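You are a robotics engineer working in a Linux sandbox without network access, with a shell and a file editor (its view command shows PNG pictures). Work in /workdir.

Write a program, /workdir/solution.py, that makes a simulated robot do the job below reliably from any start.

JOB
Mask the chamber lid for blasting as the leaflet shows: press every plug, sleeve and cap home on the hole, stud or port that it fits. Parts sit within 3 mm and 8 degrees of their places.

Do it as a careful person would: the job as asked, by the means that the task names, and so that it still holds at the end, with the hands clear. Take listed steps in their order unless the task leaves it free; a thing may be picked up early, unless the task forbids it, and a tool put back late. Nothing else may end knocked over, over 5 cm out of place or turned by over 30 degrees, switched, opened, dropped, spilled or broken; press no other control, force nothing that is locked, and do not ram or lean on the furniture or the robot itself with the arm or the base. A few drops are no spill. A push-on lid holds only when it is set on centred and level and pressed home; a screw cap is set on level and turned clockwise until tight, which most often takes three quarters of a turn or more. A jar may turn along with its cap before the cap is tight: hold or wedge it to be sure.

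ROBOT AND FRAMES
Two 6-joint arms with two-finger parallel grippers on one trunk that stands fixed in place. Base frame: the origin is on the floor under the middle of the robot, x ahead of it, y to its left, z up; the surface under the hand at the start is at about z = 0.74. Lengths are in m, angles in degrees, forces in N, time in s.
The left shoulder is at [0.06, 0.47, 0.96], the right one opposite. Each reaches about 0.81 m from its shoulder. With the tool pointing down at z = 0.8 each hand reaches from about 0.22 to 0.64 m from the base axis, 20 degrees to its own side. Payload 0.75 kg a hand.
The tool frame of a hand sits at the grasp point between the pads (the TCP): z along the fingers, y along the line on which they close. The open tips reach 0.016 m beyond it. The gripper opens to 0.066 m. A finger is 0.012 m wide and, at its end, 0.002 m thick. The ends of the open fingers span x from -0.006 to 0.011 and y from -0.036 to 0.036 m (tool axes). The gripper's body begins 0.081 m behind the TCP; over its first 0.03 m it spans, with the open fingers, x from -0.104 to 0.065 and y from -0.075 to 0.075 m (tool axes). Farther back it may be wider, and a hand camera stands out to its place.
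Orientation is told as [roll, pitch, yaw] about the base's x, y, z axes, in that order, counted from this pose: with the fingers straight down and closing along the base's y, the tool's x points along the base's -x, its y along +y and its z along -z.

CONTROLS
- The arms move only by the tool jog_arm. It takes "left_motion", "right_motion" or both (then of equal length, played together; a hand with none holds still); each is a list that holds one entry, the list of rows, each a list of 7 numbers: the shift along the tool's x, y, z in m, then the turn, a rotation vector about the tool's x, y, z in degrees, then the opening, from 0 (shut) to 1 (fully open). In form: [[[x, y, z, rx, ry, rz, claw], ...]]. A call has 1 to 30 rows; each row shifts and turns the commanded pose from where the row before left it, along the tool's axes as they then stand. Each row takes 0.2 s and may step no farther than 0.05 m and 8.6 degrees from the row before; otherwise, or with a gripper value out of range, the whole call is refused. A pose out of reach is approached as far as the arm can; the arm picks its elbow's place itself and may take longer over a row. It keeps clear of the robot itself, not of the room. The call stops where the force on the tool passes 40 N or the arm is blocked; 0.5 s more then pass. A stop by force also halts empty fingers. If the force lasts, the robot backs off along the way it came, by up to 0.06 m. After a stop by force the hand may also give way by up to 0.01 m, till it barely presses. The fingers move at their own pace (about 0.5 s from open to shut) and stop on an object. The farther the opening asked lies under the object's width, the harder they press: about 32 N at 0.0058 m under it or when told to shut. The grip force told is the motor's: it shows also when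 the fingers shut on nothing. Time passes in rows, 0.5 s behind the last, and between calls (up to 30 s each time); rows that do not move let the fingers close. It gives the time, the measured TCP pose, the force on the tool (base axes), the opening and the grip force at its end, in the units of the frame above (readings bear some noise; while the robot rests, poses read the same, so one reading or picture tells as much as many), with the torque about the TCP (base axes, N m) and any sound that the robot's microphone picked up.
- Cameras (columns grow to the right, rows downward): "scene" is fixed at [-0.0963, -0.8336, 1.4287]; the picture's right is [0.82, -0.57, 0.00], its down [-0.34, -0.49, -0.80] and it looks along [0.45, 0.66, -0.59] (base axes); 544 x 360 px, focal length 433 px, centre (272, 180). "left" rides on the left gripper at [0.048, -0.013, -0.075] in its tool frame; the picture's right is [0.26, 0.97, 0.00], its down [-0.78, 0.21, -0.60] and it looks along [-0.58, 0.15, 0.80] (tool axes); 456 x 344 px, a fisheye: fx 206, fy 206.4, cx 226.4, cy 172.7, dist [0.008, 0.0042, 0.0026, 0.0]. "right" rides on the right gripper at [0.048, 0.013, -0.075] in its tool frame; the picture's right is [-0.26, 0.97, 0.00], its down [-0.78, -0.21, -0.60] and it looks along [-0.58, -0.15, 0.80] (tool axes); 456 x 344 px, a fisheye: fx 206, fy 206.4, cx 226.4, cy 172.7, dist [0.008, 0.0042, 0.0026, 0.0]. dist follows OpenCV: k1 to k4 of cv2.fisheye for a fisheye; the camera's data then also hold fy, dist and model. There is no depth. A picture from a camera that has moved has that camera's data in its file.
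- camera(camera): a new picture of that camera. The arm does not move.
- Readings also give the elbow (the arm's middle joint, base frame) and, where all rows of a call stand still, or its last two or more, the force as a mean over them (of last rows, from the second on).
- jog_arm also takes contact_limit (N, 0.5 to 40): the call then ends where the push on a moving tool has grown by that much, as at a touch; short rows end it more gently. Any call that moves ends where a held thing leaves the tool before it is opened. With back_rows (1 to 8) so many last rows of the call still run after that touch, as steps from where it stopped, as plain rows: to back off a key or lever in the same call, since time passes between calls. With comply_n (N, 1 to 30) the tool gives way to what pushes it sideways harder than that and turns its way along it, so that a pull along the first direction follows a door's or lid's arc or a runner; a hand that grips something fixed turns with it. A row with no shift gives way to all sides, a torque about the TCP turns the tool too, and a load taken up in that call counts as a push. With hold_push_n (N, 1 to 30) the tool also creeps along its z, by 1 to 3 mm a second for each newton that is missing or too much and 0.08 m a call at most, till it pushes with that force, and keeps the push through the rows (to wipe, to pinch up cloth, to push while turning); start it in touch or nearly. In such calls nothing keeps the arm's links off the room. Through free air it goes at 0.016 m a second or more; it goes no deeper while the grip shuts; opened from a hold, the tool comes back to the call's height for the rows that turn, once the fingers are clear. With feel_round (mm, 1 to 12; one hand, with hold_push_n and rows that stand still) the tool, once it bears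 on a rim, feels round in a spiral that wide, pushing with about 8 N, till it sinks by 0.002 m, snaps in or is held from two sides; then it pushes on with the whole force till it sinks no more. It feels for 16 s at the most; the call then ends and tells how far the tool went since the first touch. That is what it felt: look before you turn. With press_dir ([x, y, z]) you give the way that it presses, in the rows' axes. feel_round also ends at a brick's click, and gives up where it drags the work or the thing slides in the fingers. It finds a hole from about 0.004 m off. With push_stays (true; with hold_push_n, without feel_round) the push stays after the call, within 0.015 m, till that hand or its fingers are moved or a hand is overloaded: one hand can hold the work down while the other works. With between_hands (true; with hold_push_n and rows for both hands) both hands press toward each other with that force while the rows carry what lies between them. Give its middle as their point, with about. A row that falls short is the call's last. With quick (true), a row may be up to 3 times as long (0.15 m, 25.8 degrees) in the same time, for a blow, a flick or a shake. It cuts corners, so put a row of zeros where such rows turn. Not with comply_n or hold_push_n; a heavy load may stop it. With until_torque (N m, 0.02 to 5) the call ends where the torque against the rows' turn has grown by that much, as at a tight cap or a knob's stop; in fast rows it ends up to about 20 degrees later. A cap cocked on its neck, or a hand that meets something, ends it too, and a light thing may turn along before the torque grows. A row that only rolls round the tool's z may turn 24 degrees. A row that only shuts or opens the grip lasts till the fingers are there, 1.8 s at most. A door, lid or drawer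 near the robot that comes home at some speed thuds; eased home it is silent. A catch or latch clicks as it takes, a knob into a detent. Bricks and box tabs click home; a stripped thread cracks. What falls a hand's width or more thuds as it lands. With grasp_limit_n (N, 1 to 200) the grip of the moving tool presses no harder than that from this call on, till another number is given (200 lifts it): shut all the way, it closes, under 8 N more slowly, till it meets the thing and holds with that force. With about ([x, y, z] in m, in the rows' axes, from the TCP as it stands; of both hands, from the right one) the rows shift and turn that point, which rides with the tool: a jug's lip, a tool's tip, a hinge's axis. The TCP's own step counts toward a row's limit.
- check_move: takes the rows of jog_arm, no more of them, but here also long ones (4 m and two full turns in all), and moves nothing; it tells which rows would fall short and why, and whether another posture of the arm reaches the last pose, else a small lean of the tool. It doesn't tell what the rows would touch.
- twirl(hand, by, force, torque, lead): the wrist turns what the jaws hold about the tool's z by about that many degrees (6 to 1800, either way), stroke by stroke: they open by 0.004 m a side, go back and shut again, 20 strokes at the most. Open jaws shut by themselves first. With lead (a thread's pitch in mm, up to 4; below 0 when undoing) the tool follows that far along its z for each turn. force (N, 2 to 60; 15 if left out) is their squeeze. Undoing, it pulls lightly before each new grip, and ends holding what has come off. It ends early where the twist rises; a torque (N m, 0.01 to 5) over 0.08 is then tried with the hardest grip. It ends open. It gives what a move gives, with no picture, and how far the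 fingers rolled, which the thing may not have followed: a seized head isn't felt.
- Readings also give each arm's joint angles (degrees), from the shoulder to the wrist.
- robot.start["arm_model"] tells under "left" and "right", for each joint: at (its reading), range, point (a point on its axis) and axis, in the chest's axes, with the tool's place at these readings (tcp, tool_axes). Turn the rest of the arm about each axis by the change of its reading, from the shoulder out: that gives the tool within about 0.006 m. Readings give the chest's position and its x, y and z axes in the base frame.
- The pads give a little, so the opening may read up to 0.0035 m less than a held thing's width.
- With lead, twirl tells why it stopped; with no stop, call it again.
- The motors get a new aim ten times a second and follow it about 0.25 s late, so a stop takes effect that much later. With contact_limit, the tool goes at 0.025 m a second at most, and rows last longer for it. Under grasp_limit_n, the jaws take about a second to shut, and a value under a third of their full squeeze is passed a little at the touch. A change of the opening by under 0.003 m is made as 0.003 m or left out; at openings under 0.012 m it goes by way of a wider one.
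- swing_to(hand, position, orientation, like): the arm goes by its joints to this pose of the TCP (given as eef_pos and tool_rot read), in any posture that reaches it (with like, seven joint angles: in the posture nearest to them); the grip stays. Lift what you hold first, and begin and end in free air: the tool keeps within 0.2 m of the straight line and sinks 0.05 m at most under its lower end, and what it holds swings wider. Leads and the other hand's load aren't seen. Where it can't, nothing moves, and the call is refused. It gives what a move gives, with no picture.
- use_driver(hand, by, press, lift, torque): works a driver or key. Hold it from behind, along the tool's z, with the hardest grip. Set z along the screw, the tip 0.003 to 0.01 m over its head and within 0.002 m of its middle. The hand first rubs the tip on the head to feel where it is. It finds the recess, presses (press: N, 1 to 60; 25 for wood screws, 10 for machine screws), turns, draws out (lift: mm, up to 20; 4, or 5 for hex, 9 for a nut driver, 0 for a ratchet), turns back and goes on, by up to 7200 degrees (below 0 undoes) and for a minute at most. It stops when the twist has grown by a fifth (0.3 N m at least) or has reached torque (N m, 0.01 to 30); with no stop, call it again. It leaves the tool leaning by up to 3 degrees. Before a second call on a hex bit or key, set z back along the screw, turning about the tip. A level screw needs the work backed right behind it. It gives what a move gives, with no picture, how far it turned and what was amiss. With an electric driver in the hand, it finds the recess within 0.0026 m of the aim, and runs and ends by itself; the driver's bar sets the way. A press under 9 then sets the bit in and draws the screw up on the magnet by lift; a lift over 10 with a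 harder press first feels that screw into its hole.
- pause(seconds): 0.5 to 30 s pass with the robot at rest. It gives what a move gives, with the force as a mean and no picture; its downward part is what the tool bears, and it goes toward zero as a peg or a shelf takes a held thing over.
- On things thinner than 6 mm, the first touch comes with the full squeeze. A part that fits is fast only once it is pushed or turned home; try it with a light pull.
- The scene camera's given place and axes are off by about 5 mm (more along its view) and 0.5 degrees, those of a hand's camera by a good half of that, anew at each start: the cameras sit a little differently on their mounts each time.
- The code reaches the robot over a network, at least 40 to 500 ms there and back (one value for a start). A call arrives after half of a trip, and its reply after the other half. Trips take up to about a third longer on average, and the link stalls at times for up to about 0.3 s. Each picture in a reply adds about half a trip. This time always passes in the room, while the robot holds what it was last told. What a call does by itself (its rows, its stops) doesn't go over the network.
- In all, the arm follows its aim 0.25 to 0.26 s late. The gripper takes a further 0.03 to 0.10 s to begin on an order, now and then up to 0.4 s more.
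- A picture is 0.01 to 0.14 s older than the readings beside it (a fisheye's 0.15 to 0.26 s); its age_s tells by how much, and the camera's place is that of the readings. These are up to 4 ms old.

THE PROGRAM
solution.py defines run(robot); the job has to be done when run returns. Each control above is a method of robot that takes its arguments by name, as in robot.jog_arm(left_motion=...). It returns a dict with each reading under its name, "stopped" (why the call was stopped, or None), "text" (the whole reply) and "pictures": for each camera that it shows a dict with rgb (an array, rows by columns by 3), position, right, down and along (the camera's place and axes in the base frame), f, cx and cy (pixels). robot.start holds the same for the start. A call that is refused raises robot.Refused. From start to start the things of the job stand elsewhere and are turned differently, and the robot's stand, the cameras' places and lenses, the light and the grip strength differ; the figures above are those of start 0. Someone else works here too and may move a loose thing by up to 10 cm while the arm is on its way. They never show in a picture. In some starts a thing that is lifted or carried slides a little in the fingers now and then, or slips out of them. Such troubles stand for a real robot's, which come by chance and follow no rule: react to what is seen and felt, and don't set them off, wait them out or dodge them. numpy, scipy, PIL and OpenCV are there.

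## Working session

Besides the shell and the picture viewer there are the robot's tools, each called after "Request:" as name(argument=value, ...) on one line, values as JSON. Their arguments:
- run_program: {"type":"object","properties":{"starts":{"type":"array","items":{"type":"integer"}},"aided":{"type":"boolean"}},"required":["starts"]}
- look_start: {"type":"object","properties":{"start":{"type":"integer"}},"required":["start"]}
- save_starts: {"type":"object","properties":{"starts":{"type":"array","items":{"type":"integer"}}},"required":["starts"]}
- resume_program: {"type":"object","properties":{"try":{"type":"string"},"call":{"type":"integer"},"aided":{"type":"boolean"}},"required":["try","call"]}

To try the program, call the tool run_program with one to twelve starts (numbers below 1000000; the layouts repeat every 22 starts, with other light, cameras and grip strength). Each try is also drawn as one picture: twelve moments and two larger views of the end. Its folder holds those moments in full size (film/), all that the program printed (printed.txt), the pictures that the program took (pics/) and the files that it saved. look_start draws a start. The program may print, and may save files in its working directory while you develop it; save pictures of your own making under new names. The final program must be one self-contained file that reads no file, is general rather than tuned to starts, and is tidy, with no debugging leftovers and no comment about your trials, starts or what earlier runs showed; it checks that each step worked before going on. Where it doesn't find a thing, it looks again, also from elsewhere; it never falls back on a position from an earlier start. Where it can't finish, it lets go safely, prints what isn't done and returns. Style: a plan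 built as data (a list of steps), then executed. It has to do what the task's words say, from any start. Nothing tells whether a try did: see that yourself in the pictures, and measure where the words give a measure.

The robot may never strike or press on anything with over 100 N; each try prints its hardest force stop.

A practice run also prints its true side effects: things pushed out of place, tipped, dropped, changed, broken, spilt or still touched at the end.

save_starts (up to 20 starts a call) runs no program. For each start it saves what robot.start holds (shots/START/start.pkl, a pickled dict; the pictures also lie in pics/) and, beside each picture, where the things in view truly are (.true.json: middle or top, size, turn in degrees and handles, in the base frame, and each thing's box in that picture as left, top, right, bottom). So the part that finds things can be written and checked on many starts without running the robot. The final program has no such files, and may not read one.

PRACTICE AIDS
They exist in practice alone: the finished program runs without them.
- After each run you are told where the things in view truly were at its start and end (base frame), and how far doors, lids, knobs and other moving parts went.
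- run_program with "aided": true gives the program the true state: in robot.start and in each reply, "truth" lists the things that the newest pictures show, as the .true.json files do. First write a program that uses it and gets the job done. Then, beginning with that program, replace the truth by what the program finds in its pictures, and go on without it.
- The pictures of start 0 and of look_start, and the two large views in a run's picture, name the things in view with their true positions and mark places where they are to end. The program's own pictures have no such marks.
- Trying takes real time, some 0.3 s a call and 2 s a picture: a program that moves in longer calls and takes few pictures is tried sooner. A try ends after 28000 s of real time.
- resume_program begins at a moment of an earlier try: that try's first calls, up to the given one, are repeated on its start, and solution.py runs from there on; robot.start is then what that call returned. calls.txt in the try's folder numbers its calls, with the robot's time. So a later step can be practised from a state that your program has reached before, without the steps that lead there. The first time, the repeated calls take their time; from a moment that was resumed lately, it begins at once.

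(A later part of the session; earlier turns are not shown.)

```bash
cd /workdir; cat src/40_arm.py src/45_world.py
```

```text
# ---------------------------------------------------------------- moving an arm

FULL_OPENING = 0.066
JOINT_STIFFNESS = np.array([43.0, 365.0, 345.0, 60.0, 170.0, 20.0])
PRESS_STIFFNESS = np.array([60.0, 245.0, 245.0, 40.0, 100.0, 30.0])
JOINT_FRICTION = np.array([0.29, 0.14, 0.2, 0.1, 0.1, 0.3]) * DEG
LOAD_FRICTION = np.array([0.0, 0.51, 0.42, 0.2, 0.5, 0.0])
JOINT_LOW = np.array([-170, -98, 24, -165, 14, -168]) * DEG
JOINT_HIGH = np.array([170, 70.2, 165, 165, 121, 168]) * DEG
PARKED = np.array([0, -20, 110, 0, 90, 0]) * DEG
ROLL = np.eye(6)[5]
ROOMY = 16 * MM
GAZE = 16 * DEG
STAND_CORNER = np.array([0.13, 0.81])
HAND_BALLS = np.array([[0, -30, -70, 102], [0, 30, -70, 102], [-100, 0, -120, 70], [-40, -60, -120, 70],
                       [-40, 60, -120, 70], [0, 0, -200, 102], [0, 0, -20, 88]]) * MM


def clear_of_robot(side, T):
    """Whether the hand keeps the distance from the stand and from its own arm's foot that the robot asks for."""
    balls = HAND_BALLS[:, :3] @ T[..., :3, :3].swapaxes(-1, -2) + T[..., None, :3, 3]
    stand = np.linalg.norm(np.maximum(balls[..., ::2] - STAND_CORNER, 0), axis=-1)
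    foot = balls - SHOULDER[side]
    foot[..., 2] = np.maximum(foot[..., 2], 0)
    return (np.minimum(stand, np.linalg.norm(foot, axis=-1) - 0.065) > HAND_BALLS[:, 3]).all(-1)


class Arm:
    """One arm. Its joints lag behind their aims by sag and friction, which every move allows for."""

    def __init__(self, robot, side, calibration):
        self.robot, self.side, self.calibration = robot, side, calibration
        self.claw = 1.0
        self.load = None
        self.snaps = 0
        self.learned = np.zeros((2, 6))
        self.note(robot.start)
        self.reset_aim()

    def note(self, reply):
        """Takes the joint angles from a reply, refined by its finer reading of the tool's pose."""
        side = self.side
        turn = Rotation.from_euler("xyz", reply[f"{side}_tool_rot"], degrees=True).as_matrix()
        read = frame(turn, reply[f"{side}_eef_pos"]) @ TOOL_DOWN
        q = np.array(reply[f"{side}_joint angles"])[[0, 1, 3, 4, 5, 6]] * DEG * JOINT_SENSE[side]
        T = forward(side, q)
        miss = np.r_[read[:3, 3] - T[:3, 3], rotvec(read[:3, :3] @ T[:3, :3].T)]
        spread = np.r_[[0.12 * MM] * 3, [0.05 * DEG] * 3]
        J = jacobian(side, q) / spread[:, None]
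        self.q = q + np.linalg.solve(J.T @ J + np.eye(6) / (0.04 * DEG) ** 2, J.T @ (miss / spread))
        self.opening = reply[f"{side}_opening"]
        self.torques = jacobian(side, self.q).T @ np.r_[reply[f"{side}_ft_force"], reply[f"{side}_moment"]]
        self.snaps += any("heard" in line and "snap" in line for line in reply["text"].splitlines())
        self.reply = reply

    @property
    def offsets(self):
        return self.calibration.offsets(self.side)

    @property
    def pose(self):
        return self.calibration.tool(self.side, self.q)

    def joints(self, T):
        """The joint readings at which the tool truly has these frames; NaN where it can't."""
        q = joints_for(self.side, T) - self.offsets
        allowed = ((q > JOINT_LOW) & (q < JOINT_HIGH)).all(-1) & clear_of_robot(self.side, T)
        return np.where(allowed[..., None], q, np.nan)

    def lag(self, q, ways):
        """Readings minus aims for joints that slide these ways (from -1 to 1)."""
        sag = gravity_torque(self.side, q) / JOINT_STIFFNESS
        learned = (self.learned[0] * (1 - ways) + self.learned[1] * (1 + ways)) / 2
        return sag - ways * (JOINT_FRICTION + LOAD_FRICTION * abs(sag)) + learned

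    def reset_aim(self):
        """Gives the robot an absolute aim at the present place, so that the aim is known exactly."""
        self.aim = self.q - self.lag(self.q, np.zeros(6))
        T = forward(self.side, self.aim)
        like = np.insert(self.aim * JOINT_SENSE[self.side] / DEG, 2, 0.0)
        angles = Rotation.from_matrix((T @ TOOL_DOWN)[:3, :3]).as_euler("xyz", degrees=True)
        try:
            self.note(self.robot.swing_to(hand=self.side, position=T[:3, 3].tolist(), orientation=angles.tolist(),
                                          like=like.tolist()))
        except self.robot.Refused:
            self.aim = self.q

    def play(self, aims, still=0, **options):
        """Leads the aim through these joint angles in rows that the robot accepts; tells whether it got through."""
        rows = []
        for aim in aims:
            count = 1
            while True:
                frames = forward(self.side, np.linspace(self.aim, aim, count + 1))
                steps = np.array([untwist(step) for step in inverse(frames[:-1]) @ frames[1:]])
                size = max(np.linalg.norm(steps[:, 3:], axis=1).max() / 0.045,
                           np.linalg.norm(steps[:, :3], axis=1).max() / (8.2 * DEG),
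                           abs(aim - self.aim).max() / count / (12 * DEG))
                if size <= 1:
                    break
                count = int(count * size) + 1
            rows += [[*step[3:], *(step[:3] / DEG), self.claw] for step in steps]
            self.aim = aim
        rows += [[0] * 6 + [self.claw]] * still
        for first in range(0, len(rows), 30):
            part = [[float(value) for value in row] for row in rows[first:first + 30]]
            self.note(self.robot.jog_arm(**{f"{self.side}_motion": [part]}, **options))
            if self.reply["stopped"] or "out of reach" in self.reply["text"]:
                self.reset_aim()
                return False
        return True

    def follow(self, path, still=0, free=True):
        """Moves through these joint readings, first taking up the joints' slack; in free air it learns the lag."""
        ways = [np.zeros(6)]
        for step in np.diff(np.vstack([self.q, path]), axis=0):
            ways.append(np.clip(ways[-1] + step / (0.15 * DEG), -1, 1))
        aims = [q - self.lag(q, way) for q, way in zip(path, ways[1:])]
        # The controller ignores tiny changes of its aim; a slight roll of the wrist makes it take them up.
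        aims[-1:] = [aims[-1] + 1.2 * DEG * ROLL, aims[-1]]
        through = self.play([self.q - self.lag(self.q, 0.8 * ways[1]), *aims], still)
        if through and free:
            miss = np.clip(self.q - path[-1], -0.5 * DEG, 0.5 * DEG)
            self.learned += 0.45 * miss * [ways[-1] < -0.9, ways[-1] > 0.9]
            self.learned = np.clip(self.learned, -0.7 * DEG, 0.7 * DEG)
        return through

    def paths_to(self, goal):
        """Paths to these joint readings: straight or arched, then by the joints alone, then drawn in."""
        start, end = (self.calibration.tool(self.side, q)[:3, 3] for q in (self.q, goal))
        for style, heights in (("line", (0, 0.02, 0.04, 0.07, 0.1, 0.14)), ("joints", (0, 0.04, 0.08, 0.15)),
                               ("drawn in", (0.1, 0.2, 0.3))):
            for height in heights:
                count = int(max(abs(goal - self.q).max() / (8 * DEG), (np.linalg.norm(end - start) + 2 * height) / 0.03))
                share = (1 - np.cos(np.linspace(0, np.pi, 2 * count + 5)))[1:, None] / 2
                arch = height * (4 * share * (1 - share)) ** 0.6
                path = self.q + share * (goal - self.q)
                if style == "line":
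                    tools = self.calibration.tool(self.side, path)
                    tools[:, :3, 3] = start + share * (end - start) + arch * EZ
                    path = self.joints(tools)
                elif style == "joints":
                    path[:, 1:2] -= arch / 0.5
                else:
                    path[:, 1:3] += arch / 0.3 * (PARKED - path)[:, 1:3]
                smooth = abs(np.diff(np.vstack([self.q, path]), axis=0)).max() < 20 * DEG
                if smooth and clear_of_robot(self.side, self.calibration.tool(self.side, path[2:-2])).all():
                    yield path

    def room(self, space, q):
        opening, load = (self.opening, self.load.skin) if self.load else (self.claw * FULL_OPENING, None)
        return space.arm_gap(self.side, q + self.offsets, opening, ROOMY, load)

    def go(self, goal, space, still=0):
        """Travels to these joint readings by the first path that leaves room enough."""
        if not np.isfinite(goal).all():
            return False
        ends = self.room(space, np.array([self.q, goal]))
        best = (-np.inf, None)
        for path in self.paths_to(goal):
            spare = self.room(space, path).min() - ends.min()
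            best = max(best, (spare, path), key=lambda item: item[0])
            if spare > -2 * MM:
                break
        if best[0] + ends.min() < min(ends.min() - 2 * MM, 3 * MM):
            return False
        return self.follow(best[1][1::2], still)

    def slide(self, T, free=True, still=0):
        """Moves the tool straight to a frame close by."""
        start = self.pose
        turn, shift = rotvec(start[:3, :3].T @ T[:3, :3]), T[:3, 3] - start[:3, 3]
        count = int(min(np.linalg.norm(shift) / (3 * MM), 5)) + 1
        shares = np.sin(np.linspace(0, np.pi / 2, count + 1))[1:]
        frames = np.array([shifted(start @ frame(rot(share * turn)), share * shift) for share in shares])
        path = joints_for(self.side, frames) - self.offsets
        return bool(abs(path - self.q).max() < 50 * DEG) and self.follow(path, still, free)

    def settle(self, T, point, tolerance, tries=6):
        """Nudges the tool, mostly by the wrist, till a point on it lies as it would at T, within `tolerance`.

        `tolerance` is a matrix that takes a miss to a length of 1 at the limit.
        """
        ease = np.array([0.3, 0.2, 0.3, 0.7, 0.7, 0.0]) ** 2
        for attempt in range(tries):
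            miss = apply(T, point) - apply(self.pose, point)
            if np.linalg.norm(tolerance @ miss) < 1 + 0.15 * attempt:
                return True
            if np.linalg.norm(miss) > 4 * MM:
                self.slide(T)
            else:
                J = tolerance @ jacobian(self.side, self.q + self.offsets, point)[:3] * DEG
                step = ease * (J.T @ np.linalg.solve((J * ease) @ J.T + 0.1 * np.eye(3), tolerance @ miss))
                self.follow([self.q + step * DEG])
        return np.linalg.norm(tolerance @ (apply(T, point) - apply(self.pose, point))) < 2.5

    def push(self, point, force):
        """Leads the aim so that what the tool bears at this point comes near this force, with no side load."""
        aim = self.aim + 0.8 * (self.torques - jacobian(self.side, self.q, point)[:3].T @ force) / PRESS_STIFFNESS
        return self.play([aim + DEG * ROLL, aim], 1)

    def relax(self):
        return self.play([self.q - self.lag(self.q, np.zeros(6))], 1)

    def set_jaws(self, opening):
        self.claw = float(np.clip(opening / FULL_OPENING, 0, 1))
        self.play([], 3)

    def look(self):
        picture = Picture(self.robot.camera(camera=self.side)["pictures"][self.side])
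        picture.taken = self.side, self.q
        picture.pose = self.calibration.camera(*picture.taken)
        picture.hide(apply(self.pose, finger_skins(self.opening)))
        return picture

    def viewpoints(self, space, target, distance, tilts=(8, 22, 36, 50)):
        """Joint readings from which the camera sees a point, the ways from it to the camera, and their drawbacks."""
        azimuth, tilt, roll = (a.ravel() * DEG for a in np.meshgrid(np.arange(0, 360, 20), tilts, np.arange(0, 360, 30)))
        cameras = shifted(spun(EZ, azimuth) @ spun(EY, tilt) @ frame(rot(np.pi * EX), distance * EZ)
                          @ spun(EZ, roll) @ spun(EX, -GAZE), target)
        tools = cameras @ inverse(CAMERA_MOUNT[self.side])
        q, eyes = self.joints(tools), cameras[:, :3, 3]
        good = np.flatnonzero(np.isfinite(q[:, 0]) & ~space.blocks(eyes, target + 0.06 * (eyes - target)))
        good = good[self.room(space, q[good]) > 0.8 * ROOMY]
        return q[good], unit(eyes[good] - target), strain(q[good]) + (1 + tools[good, 2, 2]) ** 2 * 4


# ---------------------------------------------------------------- what lies on the bench

WORK_HALF_WIDTH = 0.56
END_FOR_END = frame(rot(np.pi * EY), 2 * SLEEVE.middle)
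LID_MARKS = plate_marks(LID_HALF, LID_HEIGHT, 0.028)
WALL_MARKS = np.array([(x, y, height, weight / 80) for y in np.linspace(-0.18, 0.18, 40)
                       for x, height, weight in ((-0.008, 0, -1), (-0.02, 0, -1), (0, 0.012, 1), (0, 0.03, 1))])


@dataclass(eq=False)
class Part:
    """A loose part. `distance` is that of the nearest view of it, `hole` the seat that it stands in, if any.

    `hollow` is the evidence that a sleeve's open end is the one that its frame takes for it.
    """
    kind: Kind
    pose: np.ndarray
    distance: float
    hole: Seat = None
    hollow: float = 0.0
    failures: int = 0

    @property
    def middle(self):
        return apply(self.pose, self.kind.middle)

    def move(self, pose):
        """Takes a newly measured frame; a sleeve keeps what is known of its ends."""
        alike = pose[:3, 2] @ self.pose[:3, 2]
        self.pose = pose @ END_FOR_END if self.kind is SLEEVE and alike < 0 else pose
        self.hollow *= abs(alike) > 0.8


def cover(picture, kind, poses, slack):
    """For each pose, how well the part's silhouette covers its colour (1 at best) when slid by up to `slack`."""
    middle = apply(poses[0], kind.middle)
    scale = picture.focal[0] / picture.range_to(middle)
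    margin, size = int(slack * scale) + 1, int(1.25 * np.linalg.norm(kind.half) * scale) + 4
    corner = picture.project(middle).round() - size
    pixels = corner + np.moveaxis(np.mgrid[-margin:2 * size + margin, -margin:2 * size + margin][::-1], 0, -1)
    seen = picture.shows(pixels)
    colour = (picture.sample(picture.score(kind.colour), pixels) * seen).astype(np.float32)
    found = []
    for pose in poses:
        mask = np.zeros((2 * size, 2 * size), np.uint8)
        for piece in kind.pieces:
            corners = (16 * (picture.project(apply(pose, piece)) - corner)).astype(np.int32)
            cv2.fillConvexPoly(mask, cv2.convexHull(corners), 1, shift=4)
        halo = cv2.dilate(mask, np.ones((3, 3)), iterations=int(4 * MM * scale) + 1).astype(np.float32)
        both, own, near = (cv2.matchTemplate(image.astype(np.float32), shape.astype(np.float32), cv2.TM_CCORR)
                           for image, shape in ((colour, mask), (seen, mask), (colour, halo)))
        scores = both / np.maximum(own + near - both, 0.4 * mask.sum() + 1)
        row, column = np.unravel_index(scores.argmax(), scores.shape)
        found.append((float(scores.max()), picture.project(middle) + (column - margin, row - margin)))
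    return found


def fit_lying(picture, kind, guess, reaches):
    """Fits a part that rests on something level; gives its frame and how well it agrees, from 0 to 1."""
    spread = spread_about(guess, frame(None, apply(guess, kind.middle)), (1, 1, 12), (6, 6, 1))
    pose, share = fit_part([picture], kind, guess, spread, reaches)
    return pose, min(share + 0.15, cover(picture, kind, [pose], 0)[0][0])


def recognise(picture, kind, pixel, level):
    """Tries every way for a part to lie at this pixel; gives the best frame and how well it agrees."""
    poses = []
    for rest in kind.rests:
        height = apply(kind.resting(rest, 0, np.zeros(3)), kind.middle)[2]
        place = picture.on_level(pixel, level + height) - height * EZ
        turns = (0,) if kind.round and rest[1] % 180 == 0 else range(0, 360, 15)
        poses += [kind.resting(rest, turn * DEG, place) for turn in turns]
    fits = []
    for (_, centre), pose in sorted(zip(cover(picture, kind, poses, 7 * MM), poses), key=lambda item: -item[0][0])[:3]:
        middle = apply(pose, kind.middle)
        fits.append(fit_lying(picture, kind, shifted(pose, picture.on_level(centre, middle[2]) - middle), (4, 3, 2, 2)))
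    return max(fits, key=lambda item: item[1])


class World:
    """All that is known of the lid, the things that stand round it and the loose parts."""

    def __init__(self, lid, leaflet):
        self.calibration = Calibration(lid)
        self.seats = lid_seats()
        self.leaflet = leaflet
        self.wall = []
        self.bars = []
        self.parts = []
        self.mat = np.zeros((0, 3))

    @property
    def lid(self):
        return self.calibration.lid()

    def fixtures(self):
        return [leaflet_solid(self.leaflet), *self.wall, *lid_solids(self.lid, self.seats),
                *(post(bar, *half, 0, BAR_HEIGHT) for bar, half in self.bars)]

    def things(self, without=None):
        loose = [solid for part in self.parts if part is not without for solid in piece_solids(part.kind, part.pose)]
        return self.fixtures() + loose

    def space(self, without=None):
        return Space([BENCH, *self.things(without)])

    def free_spots(self, without=None):
        """Roomy places on the mat: one handy for each arm, and one that both arms reach."""
        room = np.minimum(Space(self.things(without)).distance(self.mat + 6 * MM * EZ), 0.08)
        room -= 0.03 * np.linalg.norm(self.mat - self.lid[:3, 3], axis=1)
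        reach = np.array([np.linalg.norm((self.mat - SHOULDER[side])[:, :2], axis=1) for side in SIDES])
        return [self.mat[np.argmax(room - drawback)]
                for drawback in (*(0.15 * abs(reach - 0.44)), 0.6 * np.maximum(reach.max(0) - 0.54, 0))]

    def read_lid(self, arm, picture):
        """Improves the calibration by this picture; gives the lid's frame as the picture shows it, or None."""
        guess, spread = self.calibration.expect(arm.side, arm.q)
        doubt = np.sqrt(np.trace(spread[3:, 3:]) + 0.01 * np.trace(spread[:3, :3]))
        reaches = (14, 10, 7, 5, 3, 2)[0 if doubt > 12 * MM else 1 if doubt > 2 * MM else 3:]
        if doubt > 12 * MM:
            turns = rotvec(self.lid[:3, :3])[2] + np.arange(-10, 11, 2) * DEG
            foot, _ = spot([picture], LID_MARKS, self.lid[:2, 3], (0.06, 0.06), turns, 0.003)
            guess = inverse(picture.pose) @ shifted(foot, LID_HEIGHT * EZ)
        edges = lid_edges(self.seats)
        clear = ~Space(lid_solids(np.eye(4), self.seats)[2:]).blocks(inverse(guess)[:3, 3], edges[0], -1 * MM)
        T, information, share = fit_lid(picture, [column[clear] for column in edges], guess, 4 * spread, reaches)
        if share < (0.42 if doubt > 4 * MM else 0.3):
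            return None
        self.calibration.add(arm.side, arm.q, T, information)
        picture.pose = self.calibration.camera(arm.side, arm.q)
        return picture.pose @ T

    def read_fixtures(self, pictures):
        """Finds the mat, the leaflet, the wall and the two bars."""
        grid = apply(self.lid, np.moveaxis(np.mgrid[-0.3:0.2:0.01, -0.5:0.5:0.01, 0:1], 0, -1)[:, :, 0]) * [1, 1, 0]
        mat = (mosaic(pictures, grid + BENCH_Z * EZ) < -0.3).astype(np.uint8)
        mat = cv2.erode(cv2.morphologyEx(cv2.medianBlur(mat, 3), cv2.MORPH_CLOSE, np.ones((9, 9))), np.ones((11, 11)))
        self.mat = grid[mat > 0] + BENCH_Z * EZ
        turn = rotvec(self.lid[:3, :3])[2]
        self.leaflet, _ = spot(pictures, leaflet_marks(), self.leaflet[:2, 3], (0.06, 0.08),
                               turn + np.arange(-16, 17) * DEG, 0.003)
        wall, score = spot(pictures, WALL_MARKS, apply(self.lid, [0.33, 0.25, 0])[:2], (0.17, 0),
                           turn + np.arange(-10, 11) * DEG)
        self.wall = [post(wall @ frame(None, 0.1 * EX), 0.105, 1.5, 0, 0.6)] * (score > 0.9)
        for half, sense in zip(BARS_HALF, (1, -1)):
            bar, score = spot(pictures, plate_marks(half, BAR_HEIGHT, 0.012), apply(self.lid, [-0.05, sense * 0.31, 0])[:2],
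                              (0.16, 0.14), np.arange(-90, 90, 2) * DEG, 0.002)
            self.bars += [(bar, half)] * (score > 1.1)

    def read_parts(self, picture, kinds=KINDS, level=BENCH_Z):
        """Adds the parts that this picture shows on the bench, refits those that it shows better, drops those gone."""
        fixtures, eye = Space(self.fixtures()), picture.pose[:3, 3]
        for kind in kinds:
            for part in [part for part in self.parts if part.kind is kind and not part.hole]:
                core = part.middle + 0.4 * (apply(part.pose, kind.points[::7]) - part.middle)
                pixels = picture.project(core)
                if (picture.range_to(part.middle) < 0.3 and picture.shows(pixels).all()
                        and not self.space(part).blocks(eye, part.middle, 3 * MM)
                        and picture.sample(picture.score(kind.colour), pixels[None]).max() < 0.3):
                    self.parts.remove(part)
            pixels = np.argwhere((picture.score(kind.colour) > 0.5) & (picture.hidden == 0))[:, ::-1]
            places = picture.on_level(pixels, level + 6 * MM)
            near = (picture.range_to(places) < 0.42) & (abs(apply(inverse(self.lid), places)[:, 1]) < WORK_HALF_WIDTH)
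            pixels = pixels[near][~fixtures.blocks(eye, places[near], 1.5 * MM)]
            mask = np.zeros_like(picture.hidden)
            mask[pixels[:, 1], pixels[:, 0]] = 1
            _, _, stats, centres = cv2.connectedComponentsWithStats(cv2.morphologyEx(mask, cv2.MORPH_OPEN, np.ones((3, 3))))
            for count, centre in zip(stats[1:, cv2.CC_STAT_AREA], centres[1:]):
                place = picture.on_level(centre, level + 8 * MM)
                area = count * (picture.range_to(place) / picture.focal[0]) ** 2
                small, middling, large = np.sort(2 * kind.half)
                if 0.3 * small * middling < area < 2.6 * middling * large:
                    self._take_in(picture, kind, centre, place, level)

    def _take_in(self, picture, kind, pixel, place, level):
        distance, size, eye = picture.range_to(place), np.linalg.norm(kind.half), picture.pose[:3, 3]
        same = [part for part in self.parts if part.kind is kind]
        if any(np.linalg.norm(part.middle - place) < size / 2 and part.distance < distance for part in same):
            return
        pose, quality = recognise(picture, kind, pixel, level)
        fixtures, points, middle = Space(self.fixtures()), apply(pose, kind.points), apply(pose, kind.middle)
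        whole = (picture.shows(picture.project(points)) & ~fixtures.blocks(eye, points)).mean()
        ring = np.r_[middle[:2], BENCH_Z] + circle(size + 12 * MM, 24)
        ring = picture.project(ring[~fixtures.blocks(eye, ring, 2 * MM)])
        on_mat = (picture.sample(picture.paleness[0], ring[None])[0] < -0.3)[picture.shows(ring)] if len(ring) else []
        if quality < 0.62 or whole < 0.7 or fixtures.distance(points).min() < -3 * MM:
            return
        if kind is SLEEVE and (len(on_mat) < 8 or on_mat.mean() < 0.72 or whole < 0.9):
            return
        if level == BENCH_Z and (len(on_mat) < 4 or on_mat.mean() < 0.5):
            return
        usual = abs(pose[2, 2] - np.cos(kind.rests[0][1] * DEG)) < 0.2
        found = Part(kind, pose, distance + 0.5 * max(0.85 - quality, 0) + 0.6 * (1 - whole) + 0.06 * (not usual))
        twins = [part for part in same if np.linalg.norm(part.middle - middle) < 1.1 * size]
        if not twins:
            self.parts.append(found)
        elif found.distance < twins[0].distance and not twins[0].hole:
            twins[0].move(pose)
            twins[0].distance = found.distance
```

```bash
cd /workdir; cat src/50_planner.py src/60_survey.py
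```

```text
# ---------------------------------------------------------------- choosing grips and regrasps

JAW_SLACK = 10 * MM
HOVER = 35 * MM
SNUG = 3 * MM
HOP_COST = 2.0


@dataclass(eq=False)
class Grips:
    """Ways to hold a part: the tool's frames in the part's, the widths between the pads, and the drawbacks."""
    frames: np.ndarray
    widths: np.ndarray
    costs: np.ndarray


@functools.cache
def grips_for(kind):
    """Grips across the part's last piece that keep the pads off its flange, and end to end on long round parts."""
    found, half = [], kind.pieces[-1].max(0)
    flange = Space(piece_solids(kind, np.eye(4))[1:2]) if len(kind.pieces) > 1 else None

    def pads(depth):
        return TOOL_DOWN @ frame(None, [-PAD_MIDDLE, 0, depth - FINGER_TIP])

    for spin, width in ((0, 2 * half[1]), (90 * DEG, 2 * half[0]))[:1 if kind.round else 2]:
        for pitch, (depth, cost) in itertools.product(np.arange(-150, 151, 5) * DEG, ((5 * MM, 0), (2.5 * MM, 0.25))):
            G = shifted(spun(EZ, spin) @ spun(EY, pitch) @ pads(depth), kind.hold * EZ)
            if flange is None or flange.distance(apply(G, finger_skins(width)[:4])).min() > 0.4 * MM:
                found.append((G, width, cost + 0.25 * (pitch > 0) + 0.6 * (abs(pitch) > 60 * DEG and depth < 4 * MM)))
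    if kind.round and kind.half[2] > kind.half[0]:
        for sense, (depth, cost) in itertools.product((1, -1), ((4 * MM, 2.5), (2 * MM, 3.5))):
            found.append((shifted(spun(EX, sense * 90 * DEG) @ pads(depth), kind.middle), 2 * kind.half[2], cost))
    return Grips(*(np.array(column) for column in zip(*found)))


def strain(q):
    """How awkward these joint angles are: near the end of the reach, near a straight wrist or near a limit."""
    return ((np.maximum(80 * DEG - q[..., 2], 0) / (50 * DEG)) ** 2
            + (np.maximum(32 * DEG - q[..., 4], 0) / (16 * DEG)) ** 2
            + (np.maximum(abs(q[..., 3::2]) - 135 * DEG, 0) ** 2).sum(-1) / (25 * DEG) ** 2)


class Station:
    """A place where a part rests or is to rest, with all the frames of the part that will do as well."""

    def __init__(self, kind, pose, seat=None, cost=0.0, skews=(0,)):
        self.kind, self.pose, self.seat, self.cost = kind, pose, seat, cost
        self.up = pose[:3, 2] if seat else EZ
        turns = spun(EZ, np.arange(0, 360, 10 if kind.round else 180) * DEG)
        pivot = frame(None, apply(pose, kind.hold * EZ))
        self.frames = np.vstack([pivot @ spun(EZ, skew * DEG) @ inverse(pivot) @ pose @ turns for skew in skews])
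        self.drawbacks = np.repeat([(skew / 16) ** 2 for skew in skews], len(turns))
        self.tables = None

    def holds(self, arm, space, grips, squeeze=0.0):
        """For each grip, the cost of the best way to have it here (or inf), and the part's frame then.

        The hand's margins may be cut into by `squeeze`.
        """
        tools = self.frames @ grips.frames[:, None]
        lean = np.arccos(np.clip(-tools[..., 2, 2], -1, 1))
        slope = np.arcsin(np.minimum(abs(tools[..., :3, 1] @ self.up), 1))
        g, f = np.nonzero((lean < 66 * DEG) & (slope < 23 * DEG))
        q = arm.joints(tools[g, f])
        above = arm.joints(hover_over(tools[g, f], self.up))
        reached = abs(above - q).max(1) < 45 * DEG
        g, f, q = g[reached], f[reached], q[reached]
        gap = np.zeros(len(g))
        for width in np.unique(grips.widths):
            same = grips.widths[g] == width
            gap[same] = space.arm_gap(arm.side, q[same] + arm.offsets, width + JAW_SLACK, SNUG)
        costs = np.full(lean.shape, np.inf)
        costs[g, f] = np.where(gap > -squeeze, (lean[g, f] / (55 * DEG)) ** 2 + (slope[g, f] / (14 * DEG)) ** 2 + strain(q)
                               + (1 - gap / SNUG) ** 2 + self.drawbacks[f], np.inf)
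        return costs.min(1), self.frames[costs.argmin(1)]


def hover_over(tools, up):
    """Tool frames above these, and drawn back a little along the fingers."""
    return shifted(tools, HOVER * up - 0.01 * (tools[..., :3, 2] - (tools[..., :3, 2] @ up)[..., None] * up))


@dataclass
class Hop:
    """One arm takes the part, in one grip, from `pose` to a station."""
    side: str
    grip: np.ndarray
    width: float
    pose: np.ndarray
    target: Station


def find_route(arms, space, start, goal, stops):
    """The cheapest chain of hops from one station to another by way of any of the stops, and its cost."""
    grips, stations = grips_for(start.kind), [start, goal, *stops]
    for station in stations:
        station.tables = station.tables or [station.holds(arms[side], space, grips) for side in SIDES]
    tables = [station.tables for station in stations]
    costs = np.array([[cost for cost, _ in table] for table in tables])
    both = (costs[:, None] + costs[None] + grips.costs).reshape(len(stations), len(stations), -1)
    hop_costs = both.min(2) + HOP_COST + [station.cost for station in stations]
    totals, before = dijkstra(hop_costs, indices=0, return_predecessors=True)
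    route, at = [], 1
    while before[at] >= 0:
        side, g = np.unravel_index(both[before[at], at].argmin(), costs.shape[1:])
        route.insert(0, Hop(SIDES[side], grips.frames[g], grips.widths[g], tables[before[at]][side][1][g], stations[at]))
        at = before[at]
    return route, totals[1]


def rough_grip(arms, space, part):
    """The best way, however askew, shallow or off centre, to get hold of a part that lies awkwardly.

    Gives its cost, the arm's side, the tool's frame and the opening to come with.
    """
    kind, options = part.kind, [(np.inf, None, None, None)]
    yaw, slope, pitch = (a.ravel() * DEG for a in np.meshgrid(np.arange(0, 360, 5), np.arange(-24, 25, 6), np.arange(-57, 58, 3)))
    turns = spun(EZ, yaw) @ spun(EX, slope) @ spun(EY, pitch) @ TOOL_DOWN
    along = abs(turns[:, :3, 1] @ part.pose[:3, :3])
    pinches = [(along[:, k], kind.half[k], kind.middle, 1.0) for k in range(2 * kind.round, 3)]
    if kind.round:
        pinches.append((np.hypot(along[:, 0], along[:, 1]), kind.half[0], kind.hold * EZ, 0.0))
    for (cosine, half, centre, cost), rise, aside in itertools.product(pinches, (0, 2.5, 5), (0, -11, 11, -22, 22)):
        opening = 2 * (half + abs(aside) * MM) + JAW_SLACK
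        costs = (cost + (rise / 3) ** 2 + (aside / 16) ** 2 + (half * np.tan(slope) / (3.5 * MM)) ** 2
                 + (half / (4 * MM)) ** 2 * (1 / np.maximum(cosine, 0.01) ** 2 - 1) + (pitch / (60 * DEG)) ** 2)
        use = np.flatnonzero((costs < 7) & (opening < FULL_OPENING + 3 * MM))
        tools = shifted(turns[use] @ frame(None, [-PAD_MIDDLE, 0, 2.5 * MM - FINGER_TIP]), apply(part.pose, centre)
                        + rise * MM * EZ + aside * MM * unit(turns[use, :3, 1] * [1, 1, 0]))
        for side, arm in arms.items():
            q = arm.joints(tools)
            good = np.flatnonzero(abs(arm.joints(hover_over(tools, EZ)) - q).max(1) < 45 * DEG)
            good = good[costs[use][good] < min(option[0] for option in options)]
            gap = space.arm_gap(side, q[good] + arm.offsets, min(opening, FULL_OPENING), SNUG)
            totals = np.where(gap > -2.5 * MM, costs[use][good] + 0.4 * strain(q[good]) + 1.5 * (1 - gap / SNUG) ** 2, np.inf)
            if len(good):
                options.append((totals.min(), side, tools[good[totals.argmin()]], min(opening, FULL_OPENING)))
    return min(options, key=lambda option: option[0])


# ---------------------------------------------------------------- looking round

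class Trouble(Exception):
    """A step did not work."""


class Lookout:
    """Moves the hands' cameras round the bench and keeps the world up to date."""

    def __init__(self, robot):
        self.robot = robot
        self.chance = np.random.default_rng(0)
        self.pictures = [Picture(data, (0.5 if name == "scene" else 4) * DEG)
                         for name, data in robot.start["pictures"].items()]
        turns = np.arange(-24, 25, 2) * DEG
        foot, _ = spot(self.pictures, LID_MARKS, (0.5, 0), (0.25, 0.5), turns)
        leaflet, _ = spot(self.pictures, leaflet_marks(), foot[:2, 3] + (0.15, 0), (0.15, 0.55), turns)
        self.world = World(shifted(foot, LID_HEIGHT * EZ), leaflet)
        self.arms = {side: Arm(robot, side, self.world.calibration) for side in SIDES}

    def use(self, side):
        """Parks the other arm and gives this one."""
        for arm in self.arms.values():
            if arm.side != side and abs(arm.q - PARKED).max() > 5 * DEG:
                arm.go(PARKED, self.world.space())
        return self.arms[side]

    def view(self, target, distances, dislike, sides=SIDES):
        """Takes a picture of a point from the viewpoint that is least awkward and least disliked."""
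        space, options = self.world.space(), []
        for side, (rank, distance) in itertools.product(sides, enumerate(distances)):
            arm = self.arms[side]
            q, ways, costs = arm.viewpoints(space, target, distance)
            costs += rank + dislike(q, ways) + 0.15 * np.linalg.norm(q - arm.q, axis=1)
            options += [(costs[k], side, q[k]) for k in np.argsort(costs)[:3]]
        for _, side, q in sorted(options, key=lambda option: option[0])[:4]:
            arm = self.use(side)
            arm.claw = 1.0
            if arm.go(q, space, still=1):
                return arm, arm.look()
        return None, None

    def calibrate(self, side):
        """Looks at the lid in postures as different as may be, which shows how the arm truly stands."""
        postures, taken = [], 0

        def sameness(q, ways):
            apart = [np.linalg.norm((q - other)[:, 3:] * [1, 1.5, 0.5], axis=1) for other in postures]
            return 4 * np.exp(-np.min(apart, 0) / (40 * DEG)) if apart else 3 * (1 - ways[:, 2])

        for _ in range(12):
            distances = (0.19, 0.24, 0.3, 0.36) if taken else (0.26, 0.32, 0.38)
            arm, picture = self.view(self.world.lid[:3, 3], distances, sameness, [side])
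            if arm is None:
                break
            postures.append(arm.q)
            if self.world.read_lid(arm, picture) is not None:
                self.pictures.append(picture)
                taken += 1
            if taken == 6:
                break
        for picture in self.pictures[3:]:
            picture.pose = self.world.calibration.camera(*picture.taken)
        if taken < 3:
            raise Trouble(f"the {side} hand's camera does not find the lid")

    def sweep(self, side=None):
        """Yields new pictures of those parts of the bench that the pictures so far show badly."""
        world, given_up = self.world, []
        grid = apply(world.lid, [(x, y, 8 * MM - LID_HEIGHT) for x in np.arange(-0.24, 0.25, 0.03)
                                 for y in np.arange(-0.51, 0.52, 0.03)])
        fixtures = Space(world.fixtures())
        grid = grid[(fixtures.distance(grid) > 8 * MM) & (grid[:, 0] > 0.22) & (grid[:, 0] < 0.76)]
        grid = grid[~fixtures.blocks(grid + 0.4 * EZ, grid)]
        if side:
            grid = grid[(grid[:, 1] - world.lid[1, 3] / 2) * np.sign(SHOULDER[side][1]) > 0]
        while True:
            unseen = np.ones(len(grid), bool)
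            for picture in self.pictures:
                around = picture.project(grid[:, None] + circle(0.02, 4))
                unseen &= ~((picture.range_to(grid) < 0.33) & picture.shows(around).all(1) & (picture.doubt < DEG)
                            & ~fixtures.blocks(picture.pose[:3, 3], grid, 4 * MM))
            for place in given_up:
                unseen &= np.linalg.norm(grid - place, axis=1) > 0.08
            if unseen.sum() < 3:
                return
            left = grid[unseen]
            target = left[np.exp(-((left[:, None] - left) ** 2).sum(2) / 0.12 ** 2).sum(1).argmax()]
            given_up.append(target)
            arm, picture = self.view(target, (0.22, 0.29), lambda q, ways: 3 * (1 - ways[:, 2]), [side] if side else SIDES)
            if arm:
                self.pictures.append(picture)
                yield picture

    def survey(self):
        for side in SIDES:
            self.calibrate(side)
            list(self.sweep(side))
        list(self.sweep())
        self.world.calibration.pin()
        self.world.read_fixtures(self.pictures)
        for picture in self.pictures[3:]:
            self.world.read_parts(picture)

    def review(self, place):
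        """Looks at a place on the bench afresh, and forgets the doubtful parts that don't show there."""
        _, picture = self.view(place, (0.18, 0.23, 0.29), lambda q, ways: 3 * (1 - ways[:, 2]) + self.chance.random(len(q)))
        if picture:
            self.world.read_parts(picture)
        self.world.parts = [part for part in self.world.parts if np.isfinite(part.distance)]

    def search(self, kind):
        """Looks for a part of this kind over the whole bench, then on the lid."""
        self.pictures = []
        for picture in self.sweep():
            self.world.read_parts(picture)
            if any(part.kind is kind for part in self.world.parts):
                return
        raise Trouble(f"no loose {kind.name} is to be seen")

    def check_ends(self, sleeve):
        """Looks at a lying sleeve's ends in turn till it is clear which of them is open."""
        for sense in (1, -1, 1, -1):
            if abs(sleeve.hollow) > 1.5:
                break
            inward = sense * sleeve.pose[:3, 2]
            _, picture = self.view(sleeve.middle, (0.14, 0.18),
                                   lambda q, ways: 8 * (1 + ways @ inward) + self.chance.random(len(q)))
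            if not picture:
                continue
            self.refit(sleeve, [picture])
            for sign, end in ((1, sleeve.pose), (-1, sleeve.pose @ END_FOR_END)):
                darkness = bore_darkness(picture, end)
                if darkness is not None and not self.world.space(sleeve).blocks(picture.pose[:3, 3], end[:3, 3], 2 * MM):
                    sleeve.hollow += sign * (2 if darkness > 0.22 else -1 if darkness < 0.08 else 0)
        if sleeve.hollow < 0:
            sleeve.pose, sleeve.hollow = sleeve.pose @ END_FOR_END, -sleeve.hollow

    def refit(self, part, pictures):
        """Measures a part anew in close pictures; gives the turn about the upright and the shift that this makes."""
        kind = part.kind.proud if part.hole else part.kind
        spread = spread_about(part.pose, frame(None, part.middle), (1.5, 1.5, 10), (5, 5, 1))
        start = part.pose
        if len(pictures) == 1:
            (_, centre), = cover(pictures[0], kind, [start], 10 * MM)
            middle = apply(start, kind.middle)
            start = shifted(start, pictures[0].on_level(centre, middle[2]) - middle)
        pose, share = max((fit_part(pictures, kind, guess, spread, (7, 5, 3, 2, 2)) for guess in (part.pose, start)),
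                          key=lambda fit: fit[1])
        if share < 0.55 or cover(pictures[-1], kind, [pose], 0)[0][0] < 0.45:
            part.distance, part.hole = np.inf, None
            raise Trouble(f"a {kind.name} is not as it was seen")
        change = spun(EZ, rotvec(pose[:3, :3] @ part.pose[:3, :3].T)[2])
        change = shifted(change, apply(pose, kind.hold * EZ) - apply(change @ part.pose, kind.hold * EZ))
        part.pose = change @ part.pose
        return change
```

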